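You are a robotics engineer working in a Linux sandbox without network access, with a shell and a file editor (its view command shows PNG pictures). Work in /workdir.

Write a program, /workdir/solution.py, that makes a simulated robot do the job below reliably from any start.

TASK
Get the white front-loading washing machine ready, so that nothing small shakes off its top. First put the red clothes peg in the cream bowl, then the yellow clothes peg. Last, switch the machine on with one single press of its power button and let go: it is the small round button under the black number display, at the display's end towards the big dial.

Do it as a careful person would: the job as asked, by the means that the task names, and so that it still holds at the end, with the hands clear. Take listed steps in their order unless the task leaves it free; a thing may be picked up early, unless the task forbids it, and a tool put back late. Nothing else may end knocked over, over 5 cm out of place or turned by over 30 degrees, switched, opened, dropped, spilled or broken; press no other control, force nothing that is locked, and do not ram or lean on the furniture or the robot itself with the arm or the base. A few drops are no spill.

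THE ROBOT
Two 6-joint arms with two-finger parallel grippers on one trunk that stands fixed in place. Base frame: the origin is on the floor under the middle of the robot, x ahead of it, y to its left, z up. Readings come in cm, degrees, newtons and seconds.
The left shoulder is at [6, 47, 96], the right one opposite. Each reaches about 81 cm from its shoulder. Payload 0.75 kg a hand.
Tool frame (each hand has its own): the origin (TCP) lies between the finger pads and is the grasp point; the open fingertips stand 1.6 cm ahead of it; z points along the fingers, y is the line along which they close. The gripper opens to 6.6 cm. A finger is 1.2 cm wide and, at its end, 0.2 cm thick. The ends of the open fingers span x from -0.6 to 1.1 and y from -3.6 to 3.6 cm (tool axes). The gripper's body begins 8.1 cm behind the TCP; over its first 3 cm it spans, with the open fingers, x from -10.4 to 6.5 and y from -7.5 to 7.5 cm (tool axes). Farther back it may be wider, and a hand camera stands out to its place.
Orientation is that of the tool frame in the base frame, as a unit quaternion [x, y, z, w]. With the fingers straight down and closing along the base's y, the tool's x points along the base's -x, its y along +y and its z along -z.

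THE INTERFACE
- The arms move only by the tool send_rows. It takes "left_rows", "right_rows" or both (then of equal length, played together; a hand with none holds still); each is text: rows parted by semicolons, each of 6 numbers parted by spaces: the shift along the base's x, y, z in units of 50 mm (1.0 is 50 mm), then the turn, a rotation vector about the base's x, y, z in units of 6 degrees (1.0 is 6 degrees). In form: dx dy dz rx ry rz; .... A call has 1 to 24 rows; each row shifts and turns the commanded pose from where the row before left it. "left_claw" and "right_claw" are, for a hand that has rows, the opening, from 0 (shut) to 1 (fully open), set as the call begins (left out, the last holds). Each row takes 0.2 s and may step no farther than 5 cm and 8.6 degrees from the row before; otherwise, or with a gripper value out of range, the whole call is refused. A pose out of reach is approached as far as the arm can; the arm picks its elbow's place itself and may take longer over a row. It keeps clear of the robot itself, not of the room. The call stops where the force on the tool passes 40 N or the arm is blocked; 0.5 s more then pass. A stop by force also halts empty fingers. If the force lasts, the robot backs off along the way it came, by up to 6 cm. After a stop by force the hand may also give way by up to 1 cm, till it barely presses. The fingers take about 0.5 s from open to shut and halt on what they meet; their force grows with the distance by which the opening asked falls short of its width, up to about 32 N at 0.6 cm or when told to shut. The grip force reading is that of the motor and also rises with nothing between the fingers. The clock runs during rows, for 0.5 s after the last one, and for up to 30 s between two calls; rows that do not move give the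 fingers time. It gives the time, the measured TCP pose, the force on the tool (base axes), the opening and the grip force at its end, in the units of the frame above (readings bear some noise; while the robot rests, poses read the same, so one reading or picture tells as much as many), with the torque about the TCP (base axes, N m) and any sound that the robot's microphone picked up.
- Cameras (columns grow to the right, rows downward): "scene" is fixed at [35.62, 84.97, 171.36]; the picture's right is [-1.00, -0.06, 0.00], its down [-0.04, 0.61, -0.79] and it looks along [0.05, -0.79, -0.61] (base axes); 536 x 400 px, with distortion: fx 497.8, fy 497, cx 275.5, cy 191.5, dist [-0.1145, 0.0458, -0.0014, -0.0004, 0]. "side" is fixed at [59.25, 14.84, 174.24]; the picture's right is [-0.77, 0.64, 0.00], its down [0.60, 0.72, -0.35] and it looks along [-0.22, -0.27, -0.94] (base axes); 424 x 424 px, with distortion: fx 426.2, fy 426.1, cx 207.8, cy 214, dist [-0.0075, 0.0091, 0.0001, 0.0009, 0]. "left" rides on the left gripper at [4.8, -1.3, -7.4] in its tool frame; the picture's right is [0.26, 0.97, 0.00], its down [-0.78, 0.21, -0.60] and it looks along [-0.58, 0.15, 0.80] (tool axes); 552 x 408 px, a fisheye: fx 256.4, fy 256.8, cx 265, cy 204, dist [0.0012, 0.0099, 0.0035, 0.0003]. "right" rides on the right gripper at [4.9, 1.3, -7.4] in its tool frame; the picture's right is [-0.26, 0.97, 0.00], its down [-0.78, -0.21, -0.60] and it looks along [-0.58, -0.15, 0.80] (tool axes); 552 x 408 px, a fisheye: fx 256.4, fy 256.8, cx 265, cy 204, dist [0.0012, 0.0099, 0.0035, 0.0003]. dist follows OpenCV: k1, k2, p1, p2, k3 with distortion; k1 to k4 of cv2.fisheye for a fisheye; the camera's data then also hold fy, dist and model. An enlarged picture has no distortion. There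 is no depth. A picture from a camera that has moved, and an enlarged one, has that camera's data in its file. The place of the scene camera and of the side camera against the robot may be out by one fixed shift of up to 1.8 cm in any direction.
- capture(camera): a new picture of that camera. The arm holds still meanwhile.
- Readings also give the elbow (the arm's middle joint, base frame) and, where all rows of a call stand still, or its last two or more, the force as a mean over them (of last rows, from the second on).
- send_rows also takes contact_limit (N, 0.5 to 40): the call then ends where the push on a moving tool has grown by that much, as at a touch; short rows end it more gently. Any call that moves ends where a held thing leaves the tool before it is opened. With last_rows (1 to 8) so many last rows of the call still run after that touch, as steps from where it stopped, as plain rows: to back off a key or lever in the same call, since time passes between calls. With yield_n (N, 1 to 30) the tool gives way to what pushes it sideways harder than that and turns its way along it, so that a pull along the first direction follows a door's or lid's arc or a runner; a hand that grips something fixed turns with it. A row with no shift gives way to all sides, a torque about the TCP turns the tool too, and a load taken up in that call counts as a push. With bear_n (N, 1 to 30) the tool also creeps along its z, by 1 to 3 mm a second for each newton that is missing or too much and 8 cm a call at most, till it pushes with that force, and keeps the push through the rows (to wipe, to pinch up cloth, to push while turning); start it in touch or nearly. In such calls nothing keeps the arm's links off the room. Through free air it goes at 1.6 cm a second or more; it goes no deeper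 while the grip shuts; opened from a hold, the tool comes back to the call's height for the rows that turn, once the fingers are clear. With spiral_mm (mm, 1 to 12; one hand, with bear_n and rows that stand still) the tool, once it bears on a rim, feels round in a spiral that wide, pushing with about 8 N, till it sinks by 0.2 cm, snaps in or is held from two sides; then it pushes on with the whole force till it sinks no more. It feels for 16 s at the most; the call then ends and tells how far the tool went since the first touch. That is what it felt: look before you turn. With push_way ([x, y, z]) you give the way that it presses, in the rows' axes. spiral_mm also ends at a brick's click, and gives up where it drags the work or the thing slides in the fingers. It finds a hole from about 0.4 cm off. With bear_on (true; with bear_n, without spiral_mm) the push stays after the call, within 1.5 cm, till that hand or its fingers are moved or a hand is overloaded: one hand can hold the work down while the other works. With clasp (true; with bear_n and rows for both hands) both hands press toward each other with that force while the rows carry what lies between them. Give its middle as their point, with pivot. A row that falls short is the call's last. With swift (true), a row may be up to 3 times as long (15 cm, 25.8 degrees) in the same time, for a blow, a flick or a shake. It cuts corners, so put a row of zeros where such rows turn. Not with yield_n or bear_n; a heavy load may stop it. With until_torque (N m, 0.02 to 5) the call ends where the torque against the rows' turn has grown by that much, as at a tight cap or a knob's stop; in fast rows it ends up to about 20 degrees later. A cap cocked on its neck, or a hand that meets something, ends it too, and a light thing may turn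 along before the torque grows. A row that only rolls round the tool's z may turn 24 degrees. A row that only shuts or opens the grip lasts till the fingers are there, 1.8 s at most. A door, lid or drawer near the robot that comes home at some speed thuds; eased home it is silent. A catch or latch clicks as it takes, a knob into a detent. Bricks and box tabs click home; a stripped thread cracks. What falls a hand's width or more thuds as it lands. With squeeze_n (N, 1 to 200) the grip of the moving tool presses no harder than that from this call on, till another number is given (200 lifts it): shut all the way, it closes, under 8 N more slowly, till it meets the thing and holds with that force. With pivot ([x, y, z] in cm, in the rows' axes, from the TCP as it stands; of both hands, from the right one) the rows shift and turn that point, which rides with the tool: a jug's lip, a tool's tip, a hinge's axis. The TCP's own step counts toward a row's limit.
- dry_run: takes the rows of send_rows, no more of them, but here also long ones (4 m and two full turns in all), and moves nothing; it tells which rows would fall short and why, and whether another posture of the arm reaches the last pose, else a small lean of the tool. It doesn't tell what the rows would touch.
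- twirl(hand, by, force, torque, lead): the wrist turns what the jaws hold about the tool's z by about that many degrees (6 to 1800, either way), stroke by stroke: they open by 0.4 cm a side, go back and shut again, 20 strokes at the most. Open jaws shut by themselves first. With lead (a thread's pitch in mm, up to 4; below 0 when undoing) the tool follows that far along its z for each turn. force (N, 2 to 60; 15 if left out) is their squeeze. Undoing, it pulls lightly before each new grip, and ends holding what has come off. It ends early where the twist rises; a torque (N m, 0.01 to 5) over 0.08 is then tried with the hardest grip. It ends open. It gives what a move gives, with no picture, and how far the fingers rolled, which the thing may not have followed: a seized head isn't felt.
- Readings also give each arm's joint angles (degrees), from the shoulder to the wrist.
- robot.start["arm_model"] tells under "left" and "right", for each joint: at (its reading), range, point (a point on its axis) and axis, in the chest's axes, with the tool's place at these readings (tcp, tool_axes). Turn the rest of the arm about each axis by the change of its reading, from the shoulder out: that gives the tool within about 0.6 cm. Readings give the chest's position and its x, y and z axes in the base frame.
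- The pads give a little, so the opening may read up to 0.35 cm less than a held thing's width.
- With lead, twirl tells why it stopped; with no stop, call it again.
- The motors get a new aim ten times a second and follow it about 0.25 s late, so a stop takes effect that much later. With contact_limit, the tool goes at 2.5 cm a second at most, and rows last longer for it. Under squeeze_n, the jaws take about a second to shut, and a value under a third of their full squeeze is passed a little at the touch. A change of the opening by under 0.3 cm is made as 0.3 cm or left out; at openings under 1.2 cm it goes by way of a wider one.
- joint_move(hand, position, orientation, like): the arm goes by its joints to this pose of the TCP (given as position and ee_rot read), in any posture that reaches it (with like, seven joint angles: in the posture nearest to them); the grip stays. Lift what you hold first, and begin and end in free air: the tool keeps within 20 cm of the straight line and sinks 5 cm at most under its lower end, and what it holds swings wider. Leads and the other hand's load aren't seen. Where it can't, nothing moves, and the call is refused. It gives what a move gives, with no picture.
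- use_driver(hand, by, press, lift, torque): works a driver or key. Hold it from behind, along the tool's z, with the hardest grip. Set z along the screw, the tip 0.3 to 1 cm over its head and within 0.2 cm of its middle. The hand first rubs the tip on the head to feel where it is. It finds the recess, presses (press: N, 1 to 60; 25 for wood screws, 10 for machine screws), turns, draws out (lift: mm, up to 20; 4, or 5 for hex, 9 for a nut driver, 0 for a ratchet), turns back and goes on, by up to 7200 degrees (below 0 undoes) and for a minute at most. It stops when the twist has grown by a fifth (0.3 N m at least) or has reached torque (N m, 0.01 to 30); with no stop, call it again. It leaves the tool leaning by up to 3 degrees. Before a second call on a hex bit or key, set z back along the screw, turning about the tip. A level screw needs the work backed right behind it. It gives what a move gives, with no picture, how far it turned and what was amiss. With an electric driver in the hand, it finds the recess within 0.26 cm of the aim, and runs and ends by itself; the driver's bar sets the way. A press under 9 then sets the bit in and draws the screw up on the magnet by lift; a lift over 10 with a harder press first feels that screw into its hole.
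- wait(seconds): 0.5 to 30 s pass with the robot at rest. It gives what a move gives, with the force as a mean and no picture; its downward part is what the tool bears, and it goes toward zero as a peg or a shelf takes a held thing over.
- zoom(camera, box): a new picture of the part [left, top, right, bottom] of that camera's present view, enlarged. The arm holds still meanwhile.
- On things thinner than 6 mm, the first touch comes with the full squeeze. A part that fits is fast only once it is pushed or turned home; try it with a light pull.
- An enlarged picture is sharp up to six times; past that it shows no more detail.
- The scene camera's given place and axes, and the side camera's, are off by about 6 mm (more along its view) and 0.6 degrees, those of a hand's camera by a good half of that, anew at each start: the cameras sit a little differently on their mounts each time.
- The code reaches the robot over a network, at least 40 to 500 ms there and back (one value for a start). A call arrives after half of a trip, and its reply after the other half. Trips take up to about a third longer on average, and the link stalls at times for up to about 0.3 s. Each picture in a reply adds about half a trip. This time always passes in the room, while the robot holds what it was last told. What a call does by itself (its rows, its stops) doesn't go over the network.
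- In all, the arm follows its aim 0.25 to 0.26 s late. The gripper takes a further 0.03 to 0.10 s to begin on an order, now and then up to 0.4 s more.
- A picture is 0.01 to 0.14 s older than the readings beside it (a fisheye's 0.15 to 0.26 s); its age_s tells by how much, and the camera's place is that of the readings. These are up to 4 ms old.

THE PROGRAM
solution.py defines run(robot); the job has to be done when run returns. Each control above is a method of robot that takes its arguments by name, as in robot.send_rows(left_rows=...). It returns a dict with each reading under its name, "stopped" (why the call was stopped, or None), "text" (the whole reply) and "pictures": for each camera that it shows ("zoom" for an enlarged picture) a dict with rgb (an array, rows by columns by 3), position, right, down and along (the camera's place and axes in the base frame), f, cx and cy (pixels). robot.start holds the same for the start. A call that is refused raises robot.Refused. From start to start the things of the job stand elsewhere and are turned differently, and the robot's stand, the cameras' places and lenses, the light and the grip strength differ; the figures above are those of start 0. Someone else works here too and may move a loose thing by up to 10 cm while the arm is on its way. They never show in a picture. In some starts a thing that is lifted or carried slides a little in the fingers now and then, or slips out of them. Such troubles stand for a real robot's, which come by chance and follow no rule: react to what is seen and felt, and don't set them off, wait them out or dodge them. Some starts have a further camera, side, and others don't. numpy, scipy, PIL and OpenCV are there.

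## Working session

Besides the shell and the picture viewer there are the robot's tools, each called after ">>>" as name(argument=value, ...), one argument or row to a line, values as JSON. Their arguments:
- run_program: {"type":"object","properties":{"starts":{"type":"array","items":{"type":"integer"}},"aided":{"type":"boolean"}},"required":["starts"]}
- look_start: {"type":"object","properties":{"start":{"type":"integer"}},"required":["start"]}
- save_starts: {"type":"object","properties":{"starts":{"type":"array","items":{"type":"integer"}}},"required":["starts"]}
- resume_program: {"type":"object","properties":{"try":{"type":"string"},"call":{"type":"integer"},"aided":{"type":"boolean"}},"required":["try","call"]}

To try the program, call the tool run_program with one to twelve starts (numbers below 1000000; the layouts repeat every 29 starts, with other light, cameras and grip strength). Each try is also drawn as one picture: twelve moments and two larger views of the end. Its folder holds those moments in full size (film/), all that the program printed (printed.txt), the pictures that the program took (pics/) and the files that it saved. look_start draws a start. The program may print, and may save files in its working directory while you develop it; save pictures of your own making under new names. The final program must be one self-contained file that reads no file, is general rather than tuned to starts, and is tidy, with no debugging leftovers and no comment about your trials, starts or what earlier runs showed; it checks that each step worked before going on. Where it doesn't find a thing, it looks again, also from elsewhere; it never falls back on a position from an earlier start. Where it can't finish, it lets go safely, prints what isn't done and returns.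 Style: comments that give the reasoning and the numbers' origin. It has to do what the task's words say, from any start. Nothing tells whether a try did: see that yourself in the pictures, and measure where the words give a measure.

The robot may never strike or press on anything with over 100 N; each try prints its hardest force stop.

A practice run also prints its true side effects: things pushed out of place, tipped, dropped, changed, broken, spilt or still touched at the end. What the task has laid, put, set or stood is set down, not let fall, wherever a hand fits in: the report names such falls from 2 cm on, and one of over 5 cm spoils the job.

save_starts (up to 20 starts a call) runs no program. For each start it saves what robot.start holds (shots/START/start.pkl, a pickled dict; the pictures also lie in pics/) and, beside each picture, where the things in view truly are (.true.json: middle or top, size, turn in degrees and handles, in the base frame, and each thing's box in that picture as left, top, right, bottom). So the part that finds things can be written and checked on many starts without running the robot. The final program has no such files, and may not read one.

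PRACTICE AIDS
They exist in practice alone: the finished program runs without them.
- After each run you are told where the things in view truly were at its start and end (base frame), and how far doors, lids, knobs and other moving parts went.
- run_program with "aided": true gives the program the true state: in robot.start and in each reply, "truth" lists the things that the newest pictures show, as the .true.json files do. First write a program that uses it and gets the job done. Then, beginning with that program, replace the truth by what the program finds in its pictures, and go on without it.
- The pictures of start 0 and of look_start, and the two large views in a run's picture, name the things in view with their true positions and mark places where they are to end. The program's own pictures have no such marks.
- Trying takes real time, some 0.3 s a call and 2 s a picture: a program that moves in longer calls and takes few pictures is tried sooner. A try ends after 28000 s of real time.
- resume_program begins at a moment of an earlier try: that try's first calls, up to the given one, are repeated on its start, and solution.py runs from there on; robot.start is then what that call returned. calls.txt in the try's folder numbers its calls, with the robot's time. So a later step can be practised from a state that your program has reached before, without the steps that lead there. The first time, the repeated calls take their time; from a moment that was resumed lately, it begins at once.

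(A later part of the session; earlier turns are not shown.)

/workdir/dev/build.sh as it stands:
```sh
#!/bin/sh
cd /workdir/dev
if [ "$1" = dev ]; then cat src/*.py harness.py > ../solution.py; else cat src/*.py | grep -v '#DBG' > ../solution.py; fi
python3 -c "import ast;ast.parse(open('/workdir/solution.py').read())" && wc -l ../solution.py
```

```bash
cd /workdir; cat dev/src/50_pegs.py
```

```text
# ---------------------------------------------------------------- the machine's top

def around_right(radius, azimuth, height, tilt, veer=0):
    """A pose by its distance and azimuth from the right shoulder."""
    place = flat(SHOULDERS["right"]) + radius * level(azimuth) + height * UP
    return Pose(place, tool_axes(azimuth + veer, tilt))


def azimuth_of(place):
    return heading_of(place - SHOULDERS["right"])


# Looks over the top, from postures unlike enough to tell the joints' offsets apart. They are
# high enough for a hand that is 3 cm off, and higher still only beside the cupboard.
SURVEY = [around_right(38, 45, 106, 15), around_right(44, 48, 101, 40, -35),
          around_right(45, 38, 103, 47, 0), around_right(44, 27, 99, 35, 25),
          around_right(47, 22, 99, 50, -5)]
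FURTHER_SURVEY = [around_right(52, 28, 98, 25, -20), around_right(52, 42, 99, 35, 15),
                  around_right(60, 42, 100, 45, 0), around_right(60, 20, 99, 45, 0),
                  around_right(34, 36, 98, 20, -15)]


class Worktop:
    """What the right arm knows of the things on the machine, and how it gets about among them."""

    def __init__(self, arm):
        self.arm = arm
        self.bowl, self.in_bowl = None, []
        self.pegs = {}  # colour to pose, of those that are known to lie on the top
        self.moves = dict.fromkeys(COLOURS, 0)  # sightings are compared only between a peg's moves
        self.views, self.carton = [], None
        self.taken_at = None  # the hand's pose at the last grasp

    def forget(self, colour):
        self.pegs.pop(colour, None)
        self.moves[colour] += 1

    def observe(self, colours=COLOURS):
        """Look, calibrate on the pegs, and bring the places up to date. Tells which were seen."""
        arm, view, seen = self.arm, self.arm.look(), {}
        for colour in colours:
            peg = None if colour in self.in_bowl else find_peg(view, colour)
            if peg is None or self.bowl is not None and apart(peg.position, self.bowl) < BOWL_PROFILE[0, 0]:
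                continue
            close = arm.zoom(view, peg.position, 6.0)  # blur shortens a peg in the plain picture
            peg = find_peg(close, colour)
            if peg is not None:
                ends = close.project(peg.place(PEG_ENDS))
                middle = close.on_level(ends, PEG_LEVEL).mean(axis=0)
                if self.bowl is not None and colour in self.pegs and apart(middle, self.pegs[colour].position) > 3:
                    self.forget(colour)
                arm.note_sighting((colour, self.moves[colour]), close, peg.place(PEG_ENDS),
                                  PEG_ENDS + PEG_LEVEL * UP)
                seen[colour] = close, ends
        self.views = self.views[-7:] + [view]
        arm.calibrate(*self.views, *(close for close, _ in seen.values()))
        for colour, (close, ends) in seen.items():
            mouth, tail = close.on_level(ends, PEG_LEVEL)
            self.pegs[colour] = Pose((mouth + tail) / 2, turn([0, 0, heading_of(mouth - tail)]))
        carton = np.vstack([find_carton(view) for view in self.views])
        self.carton = cKDTree(carton[:, :2]) if len(carton) else None
        if self.bowl is not None:
            self.follow_bowl(view)
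        return seen

    def shows_in_place(self, colour):
        """Whether the last view has the peg's colour at its known place, though it may be partly hidden."""
        view = self.views[-1]
        pixels = view.project(self.pegs[colour].place(grid([3.2, 0.4, 0], 0.2)))
        return np.mean(view.sample(colourfulness(view, colour), pixels) > 0.33) > 0.35

    def follow_bowl(self, view):
        """Tells whether this view shows that someone has moved the bowl, and notes where to."""
        bowl, score = find_bowl(view, self.bowl, 11)
        moved = score > max(0.4, find_bowl(view, self.bowl, 1.2)[1] + 0.15)
        if moved: print("   follow", (bowl - self.bowl)[:2], round(score, 2), round(find_bowl(view, self.bowl, 1.2)[1], 2))  #DBG
        if moved:
            self.bowl = bowl
        return moved

    def guess_bowl(self, views):
        """The bowl's rough place, from whichever picture shows it best, the scene camera's too."""
        scene = View(self.arm.robot.capture(camera="scene")["pictures"]["scene"])
        middle = around_right(68, 30, TOP, 0).position
        self.bowl = max((find_bowl(view, middle, 28) for view in [scene, *views]), key=lambda find: find[1])[0]

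    def survey(self):
        for pose in SURVEY:
            (self.arm.move if self.bowl is None else self.travel)(pose, gap=FULL_GAP)
            self.observe()
        self.guess_bowl(self.views)
        self.sight_bowl()

    def search(self, colour):
        """Look from place after place until the peg is found."""
        for pose in SURVEY[::-1] + FURTHER_SURVEY:
            with suppress(Trouble):  # a place that the hand can't get to is left out
                self.travel(pose, FULL_GAP)
            if colour in self.observe():
                return
        raise Trouble(f"the {colour} peg was not found")

    def before_bowl(self, distance, tilt, veer=0, reach=EASY_REACH):
        """A pose that looks into the bowl, with the fingertips and their load 4.5 cm over its rim."""
        heading = azimuth_of(self.bowl) + veer
        pose = tip_at(self.bowl - distance * level(heading), tool_axes(heading, tilt))
        return self.arm.within_reach(self.over_rim(pose, 4.5), reach)

    def over_rim(self, pose, height):
        return pose.shifted((RIM_LEVEL + height - self.arm.lowest(pose)) * UP)

    def sight_bowl(self):
        """Measure the bowl from just in front of it, and go after it if it is elsewhere."""
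        gap = None if len(self.arm.held) else FULL_GAP
        for far in SURVEY[::-1]:
            self.travel(self.before_bowl(6, 42), gap)
            bowl, score = find_bowl(self.arm.look(), self.bowl, 13)
            if score < 0.5 or apart(bowl, self.bowl) > 2.5: print("bowl", self.bowl[:2], bowl[:2], round(score, 2))  #DBG
            if score < 0.35:
                self.travel(far, gap)
                self.guess_bowl([self.arm.look()])
                continue
            shift, self.bowl = apart(bowl, self.bowl), bowl
            if shift < 3:
                return
        raise Trouble("the bowl was not found")

    def shows_in_bowl(self, colour):
        """Look into the bowl for a patch of the colour that stands out from the bowl's own."""
        floor = grid([5, 5, 0], 0.2)
        floor = floor[np.linalg.norm(floor, axis=1) < 5] + 1.2 * UP
        for look in ((3.5, 42), (1, 36, 15, FULL_REACH)):
            self.travel(self.before_bowl(*look), FULL_GAP)
            view = self.arm.look()
            if self.follow_bowl(view):
                self.sight_bowl()
                view = self.arm.look()
            strength = view.sample(colourfulness(view, colour), view.project(self.bowl + floor))
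            strength = strength[np.isfinite(strength)]
            area = 0.2 ** 2 * np.sum(strength > max(np.median(strength) + 0.14, 0.3)) if len(strength) else 0
            print("in", colour[0], round(area, 1), np.percentile(strength, [50, 85, 97]) if colour == "yellow" else "")  #DBG
            if area > 2:  # a peg shows about 8 square cm
                return True
        return False

    def carton_room(self, points):
        """How near the points come to the carton, whose place is known to about 1.2 cm."""
        low = points[points[:, 2] < TOP + CARTON_HEIGHT + 2, :2]
        return np.inf if self.carton is None else self.carton.query(low)[0].min(initial=np.inf) - 1.2

    def room_on_top(self, points, but):
        """How near the points come to the carton, the pegs (but one) or the bowl's outside,
        which overhangs its foot."""
        heights = points[:, 2] - TOP
        wall = np.interp(heights, BOWL_PROFILE[:, 1], BOWL_PROFILE[:, 0])
        aside = np.linalg.norm(flat(points - self.bowl), axis=1) - wall
        rooms = [np.maximum(aside, heights - BOWL_HEIGHT).min(), self.carton_room(points)]
        return min(rooms + [(np.abs(peg.local(points)) - PEG.max(axis=0)).max(axis=1).min()
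                            for colour, peg in self.pegs.items() if colour != but])

    def depth_in_bowl(self, points):
        """How far the points can sink into the bowl and stay 0.3 to 0.4 cm clear of it,
        and of a peg that lies in it."""
        radius = np.linalg.norm(flat(points - self.bowl), axis=-1)
        floor = np.maximum(np.interp(radius + 0.4, *BOWL_INSIDE.T), BOWL_INSIDE[0, 1] + len(self.in_bowl))
        return np.min(points[..., 2] - TOP - floor * (radius < BOWL_RADIUS + 0.4), axis=-1) - 0.3

    def cupboard_room(self, pose):
        """By how much the hand and the forearm (3.5 cm in radius) pass the cupboard."""
        def distance(points):
            before = CUPBOARD_ASIDE - (points - self.arm.shoulder) @ level(CUPBOARD_HEADING - 90)
            return np.hypot(np.maximum(before, 0), np.maximum(CUPBOARD_LEVEL - points[:, 2], 0)).min()

        forearm = np.linspace(self.arm.elbow(pose), self.arm.wrist(pose), 16)
        return min(distance(pose.place(HAND_BODY)), distance(forearm) - 3.5)

    def way_to(self, pose, gap):
        """The stops of the lowest free way to the pose, or None. It is direct, or it rises,
        draws back, goes across and comes down. All of it is higher than the bowl's rim,
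        since someone may have put the bowl anywhere."""
        arm = self.arm
        ends, ways = [arm.true_pose(arm.command), pose], [[pose]]
        for back, lift in product((0, 8, 16), (0, 2, 4, 6, -2)):
            height = max(end.position[2] for end in ends) + lift
            over = [end.shifted((height - end.position[2]) * UP - back * level(azimuth_of(end.position)))
                    for end in ends]
            ways.append([arm.within_reach(stop, max(EASY_REACH, arm.stretch(end)))
                         for stop, end in zip(over, ends)] + [pose])

        def room(step):
            points = arm.outline(step, max(gap or 0, arm.gap))
            return min(points[:, 2].min() - RIM_LEVEL - 0.8, self.carton_room(points) - 0.6,
                       self.cupboard_room(step) - 2.0)

        rooms, enough = [], min(room(arm.pose) - 0.3, 0)
        for stops in ways:
            rooms.append(min(map(room, arm.course(stops))))
            if rooms[-1] >= enough:
                break
        # Where no way is roomy, one that uses up part of the margins will do.
        return ways[np.argmax(rooms)] if max(rooms) > enough - 0.7 else None

    def travel(self, pose, gap=None):
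        """Go to the pose by a free way. Where the arm is so stretched that friction alone
        can stop it, it sets out again twice."""
        for tries_left in (2, 1, 0):
            try:
                self.arm.rise_to(RIM_LEVEL + 2)
                stops = self.way_to(pose, gap)
                if stops is None:
                    raise Trouble("there is no free way for the right hand")
                return self.arm.move(*stops, gap=gap)
            except Trouble:
                if not tries_left or self.arm.stretch(self.arm.reading) < EASY_REACH - 1:
                    raise


# ---------------------------------------------------------------- the pegs

LOW_HOVER, HIGH_HOVER = 4.0, 8.5
RELEASE_GAP = 2.2  # lets the peg's tail through


class Grasp(NamedTuple):
    """A way to take a peg, apart from where that lies."""
    along: float  # from the peg's middle towards its mouth
    twist: float  # the hand's heading less the peg's
    tilt: float
    lean: float
    gap: float
    way_out: np.ndarray  # the hand's shift for each cm of height; it comes in the same way

    def pose(self, peg):
        """With the fingertips on the top."""
        axes = tool_axes(heading_of(peg.axes[:, 0]) + self.twist, self.tilt, self.lean)
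        pose = tip_at(peg.position + self.along * peg.axes[:, 0], axes, PINCH)
        return pose.shifted((TOP - pose.place(lowest_tip(axes, self.gap))[2]) * UP)

    def hover(self, peg, height):
        """Above the grasp, and so far back that the peg is in the picture, clear of the fingers."""
        pose = self.pose(peg)
        back = 0.75 * flat(pose.axes[:, 2]) / pose.axes[2, 2]
        return pose.shifted(height * (UP + back) + LOW_HOVER * flat(self.way_out))


def lowest_tip(axes, gap):
    corners = np.array([(x, side * gap / 2, TIP[2]) for x in (-0.1, 0.89) for side in (-1, 1)])
    return corners[np.argmin(corners @ axes[2])]


def peg_in_hand(pose, grasp, peg):
    """The peg's corners in the tool frame. The shut fingers have turned it square to them."""
    way = unit(np.cross(pose.axes[:, 1], UP))
    way *= np.sign(way @ peg.axes[:, 0])
    height = pose.place(lowest_tip(pose.axes, grasp.gap))[2] + 0.5
    middle = flat(pose.place(PINCH)) - grasp.along * way + height * UP
    return pose.local(Pose(middle, turn([0, 0, heading_of(way)])).place(PEG))


class Releases:
    """The poses in reach that have the fingers as deep in the bowl as they go. The farther the
    bowl, the more the hand has to tilt, and the sooner the fingers' undersides near the rim."""

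    def __init__(self, top):
        self.top, arm, found = top, top.arm, []
        for tilt, veer, beyond in product(range(20, 67, 2), (0, -20, 20), np.arange(-4, 3.3, 0.4)):
            heading = azimuth_of(top.bowl) + veer
            pose = tip_at(top.bowl + beyond * level(heading) + 10 * UP, tool_axes(heading, tilt))
            points = pose.place(hand_points(RELEASE_GAP))
            pose = pose.shifted(-top.depth_in_bowl(points) * UP)
            if (arm.stretch(pose) < FULL_REACH and top.carton_room(points) > 0.5
                    and top.cupboard_room(top.over_rim(pose, 2.5)) > 1.5):
                found.append((*pose, 0.01 * abs(veer) + 0.2 * max(arm.stretch(pose) - EASY_REACH, 0)))
        if not found:
            raise Trouble("the bowl is out of reach")
        self.positions, self.axes, self.dislikes = map(np.array, zip(*found))

    def best(self, held):
        """The pose that has a held peg lowest and well inside, and how far its middle then falls."""
        points = self.positions[:, None] + held @ self.axes.transpose(0, 2, 1)
        lifts = np.maximum(-self.top.depth_in_bowl(points), 0)
        falls = points[..., 2].mean(axis=1) + lifts - (PEG_LEVEL + BOWL_INSIDE[0, 1])
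        widest = np.linalg.norm(flat(points - self.top.bowl), axis=-1).max(axis=1)
        best = np.argmin(falls + self.dislikes + 0.15 * widest + 3 * np.maximum(widest - 6.2, 0))
        return Pose(self.positions[best] + lifts[best] * UP, self.axes[best]), falls[best]


def grasp_options(top, peg):
    """Grasps with what speaks against each, the plainest first. Best is square across the
    spring, since squeezing the tail opens the peg. But for a far bowl, a peg taken by its end
    with the hand upright hangs lower when the hand tilts. A far peg that lies crosswise
    has to be taken askew: the fingers straighten it as they shut."""
    releases, options = Releases(top), []
    # From under the bowl's overhang, the way out slants away from the bowl.
    slant = np.clip((11 - apart(peg.position, top.bowl)) / 5, 0, 0.7)
    way_out = UP + slant * unit(flat(peg.position - top.bowl))
    for (along, dislike), about, tilt in product(
            ((0.5, 0), (1.5, 4), (2.4, 10), (-1.0, 40), (-2.4, 80)), (0, 180), range(0, 51, 5)):
        square = Grasp(along, about, tilt, 0, 3.8, way_out)
        fall = releases.best(peg_in_hand(square.pose(peg), square, peg))[1]
        dislike += 0.15 * abs(tilt - 30) + 14 * max(fall - 1.4, 0) + 25 * max(fall - 3.2, 0)
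        for skew, lean, tight in product(range(-50, 51, 5), (0, -6, 6, -12, 12), (0, 0.8)):
            veer = wrap(heading_of(peg.axes[:, 0]) + about + skew - azimuth_of(peg.position))
            if abs(veer) < 100:
                grasp = Grasp(along, about + skew, tilt, lean, 3.8 + 0.03 * abs(skew) - tight, way_out)
                options.append((dislike + abs(skew) + 2.5 * abs(lean) + 10 * tight + 0.1 * abs(veer), grasp))
    return sorted(options, key=lambda option: option[0])


def choose_grasp(top, colour):
    """The best grasp that is in reach and has room."""
    arm, peg = top.arm, top.pegs[colour]
    best, least = None, np.inf
    for cost, grasp in grasp_options(top, peg):
        if cost >= least:
            break
        pose = grasp.pose(peg)
        stretch = arm.stretch(pose.shifted(LOW_HOVER * grasp.way_out))
        cost += 8 * max(stretch - EASY_REACH, 0)
        if cost >= least or stretch > FULL_REACH + 0.3 or pose.place(HAND_BODY)[:, 2].min() < TOP + 0.8:
            continue
        high, low = grasp.hover(peg, HIGH_HOVER), grasp.hover(peg, LOW_HOVER)
        stages = [pose.shifted(height * grasp.way_out) for height in (0, 2, LOW_HOVER)] + [low]
        room = min(top.room_on_top(np.vstack([arm.outline(stage, grasp.gap) for stage in stages]), colour),
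                   top.room_on_top(arm.outline(high, FULL_GAP), colour) - 0.3)
        cost += 60 * max(0.9 - room, 0)
        if cost < least and room > 0.1 and top.cupboard_room(high) > 1.5:
            best, least = grasp, cost
    if best is None:
        raise Trouble(f"the {colour} peg can't be reached")
    return best


def hover_over(top, colour):
    """Come down over the peg by looks, so that it is followed if someone moves it."""
    arm, close = top.arm, False
    for _ in range(7):
        expected, bowl = top.pegs[colour], top.bowl
        if not close:
            grasp = choose_grasp(top, colour)
            print("grasp", colour[0], expected.position[:2].round(1), round(heading_of(expected.axes[:, 0])), np.r_[grasp[:5]].round(1).tolist(), round(np.linalg.norm(grasp.way_out[:2]), 1))  #DBG
            top.travel(arm.within_reach(grasp.hover(expected, HIGH_HOVER)), FULL_GAP)
        else:
            arm.approach(grasp.hover(expected, LOW_HOVER), -3 * UP, 0.6, grasp.gap)
        if colour not in top.observe([colour]) and not top.shows_in_place(colour):
            raise Trouble(f"the {colour} peg is no longer where it was")
        peg = top.pegs[colour]
        turned = wrap(heading_of(peg.axes[:, 0]) - heading_of(expected.axes[:, 0]))
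        still = apart(peg.position, expected.position) < 1.2 and abs(turned) < 10 and top.bowl is bowl
        if close and still:
            return grasp
        close = still
    raise Trouble(f"the {colour} peg does not stay in place")


def feel_for_top(arm, tip, way_out):
    """Go down in steps, which in free air are followed to within 0.05 cm, until they fall short.
    Tells whether they did."""
    lost = 0
    while arm.pose.place(tip)[2] > TOP - 1.0:
        lost = max(0, lost + 0.25 + arm.advance(-0.3 * way_out)[2])
        if lost > 0.22:
            arm.advance(lost * UP)
            return True
    return False


def take(top, colour):
    arm = top.arm
    grasp = hover_over(top, colour)
    peg = top.pegs[colour]
    pose = grasp.pose(peg)
    tip = lowest_tip(pose.axes, grasp.gap)
    top.forget(colour)
    try:
        arm.approach(pose.shifted(1.3 * grasp.way_out), -3 * grasp.way_out, 0.2)
        touched = feel_for_top(arm, tip, grasp.way_out)
        arm.set_gap(0)
        print("   shut", arm.gap, touched, arm.pose.place(tip) - pose.place(tip))  #DBG
        if not EMPTY_GAP < arm.gap < 2.1:
            arm.set_gap(grasp.gap)
            raise Trouble(f"the fingers missed the {colour} peg")
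        if touched:
            arm.note_touch(tip)
        arm.held = peg_in_hand(arm.pose, grasp, peg)
        arm.calibrate()
        top.taken_at = arm.pose
    finally:
        arm.advance(3 * grasp.way_out)
    check_hold(arm, colour)


def check_hold(arm, colour):
    if arm.gap < EMPTY_GAP:
        arm.held = NOTHING
        raise Trouble(f"the {colour} peg slipped out")


def set_down(top, colour):
    arm = top.arm
    top.sight_bowl()
    check_hold(arm, colour)
    pose = Releases(top).best(arm.held)[0]
    print("release", round(pose.place(arm.held)[:, 2].mean() - TOP, 1), "tilt", round(np.degrees(np.arccos(-pose.axes[2, 2]))), round(arm.stretch(pose), 1))  #DBG
    reach = max(arm.stretch(pose), EASY_REACH)
    above = arm.within_reach(top.over_rim(pose, 2.5), reach)
    top.travel(above)
    if top.follow_bowl(arm.look()):
        raise Trouble("the bowl has been moved")
    # This run-up goes round the shoulder, and so does not stretch the arm further.
    span = arm.wrist(pose) - arm.shoulder
    down = unit(np.cross(np.cross(UP, span), span))
    arm.approach(pose.shifted(-2 * down), 3 * down, 0.4)
    arm.advance(((pose.position - arm.pose.position) @ down) * down)
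    if np.linalg.norm(arm.pose.place(TIP) - pose.place(TIP)) > 0.4: print("   at", arm.pose.place(TIP) - pose.place(TIP))  #DBG
    check_hold(arm, colour)
    arm.set_gap(RELEASE_GAP)
    arm.held = NOTHING


def put_away(top, colour, attempt):
    """Get the peg into the bowl. Later attempts begin by finding out where it has got to."""
    arm = top.arm
    if attempt:
        top.forget(colour)
        if arm.gap < EMPTY_GAP:
            arm.held = NOTHING
        if not len(arm.held) and top.shows_in_bowl(colour):
            return
    if not len(arm.held):
        if colour not in top.pegs:
            top.search(colour)
        take(top, colour)
    set_down(top, colour)
    if not top.shows_in_bowl(colour):
        raise Trouble(f"the {colour} peg does not show in the bowl")


def put_back(top):
    """Lay a peg that is still held down where it was taken."""
    top.travel(top.taken_at.shifted(HIGH_HOVER * UP))
    top.arm.approach(top.taken_at.shifted(0.4 * UP), -3 * UP, 0.3)
    top.arm.set_gap(top.arm.gap + 1.5)
    top.arm.held = NOTHING
```

```bash
cd /workdir; dev/build.sh dev; cat dev/falls.py
```

```text
1280 ../solution.py
from dv import *
import sys
from scipy.spatial.transform import Rotation as R
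for run in sys.argv[1:]:
    M=pickle.load(open(f'/workdir/runs/{run}/moves.pkl','rb'));L=log(run);o=run
    for m in M:
        if m['k'].get('right_claw') is not None and abs(m['k']['right_claw']*6.6-S.RELEASE_GAP)<.01:
            l=[l for l in L if l['n']<m['n']][-1];a=arm('right',l['mount']);a.offsets=l['offsets']
            p0=a.true_pose(S.Pose(*l['reading']));p1=a.true_pose(S.Pose(np.array(m['right_position']),R.from_quat(m['right_ee_rot']).as_matrix()))
            T=[t for t in l['truth'] if t['name'].startswith('clothes peg') and np.linalg.norm(np.array(t['centre'])-p0.position)<5]
            nx=[l for l in L if l['n']>m['n']][0];B=np.array(find([nx],'bowl')['centre'])
            after=[t['centre'][2] for t in nx['truth'] if t['name']=='clothes peg' and S.apart(np.array(t['centre']),B)<6]
            c=np.mean([p1.place(p0.local(np.array(t['centre']))) for t in T],axis=0)
            o+=f' | centre z {c[2]:.1f} r {S.apart(c,B):.1f} after {after} heard {m.get("heard")}'
    print(o)
```

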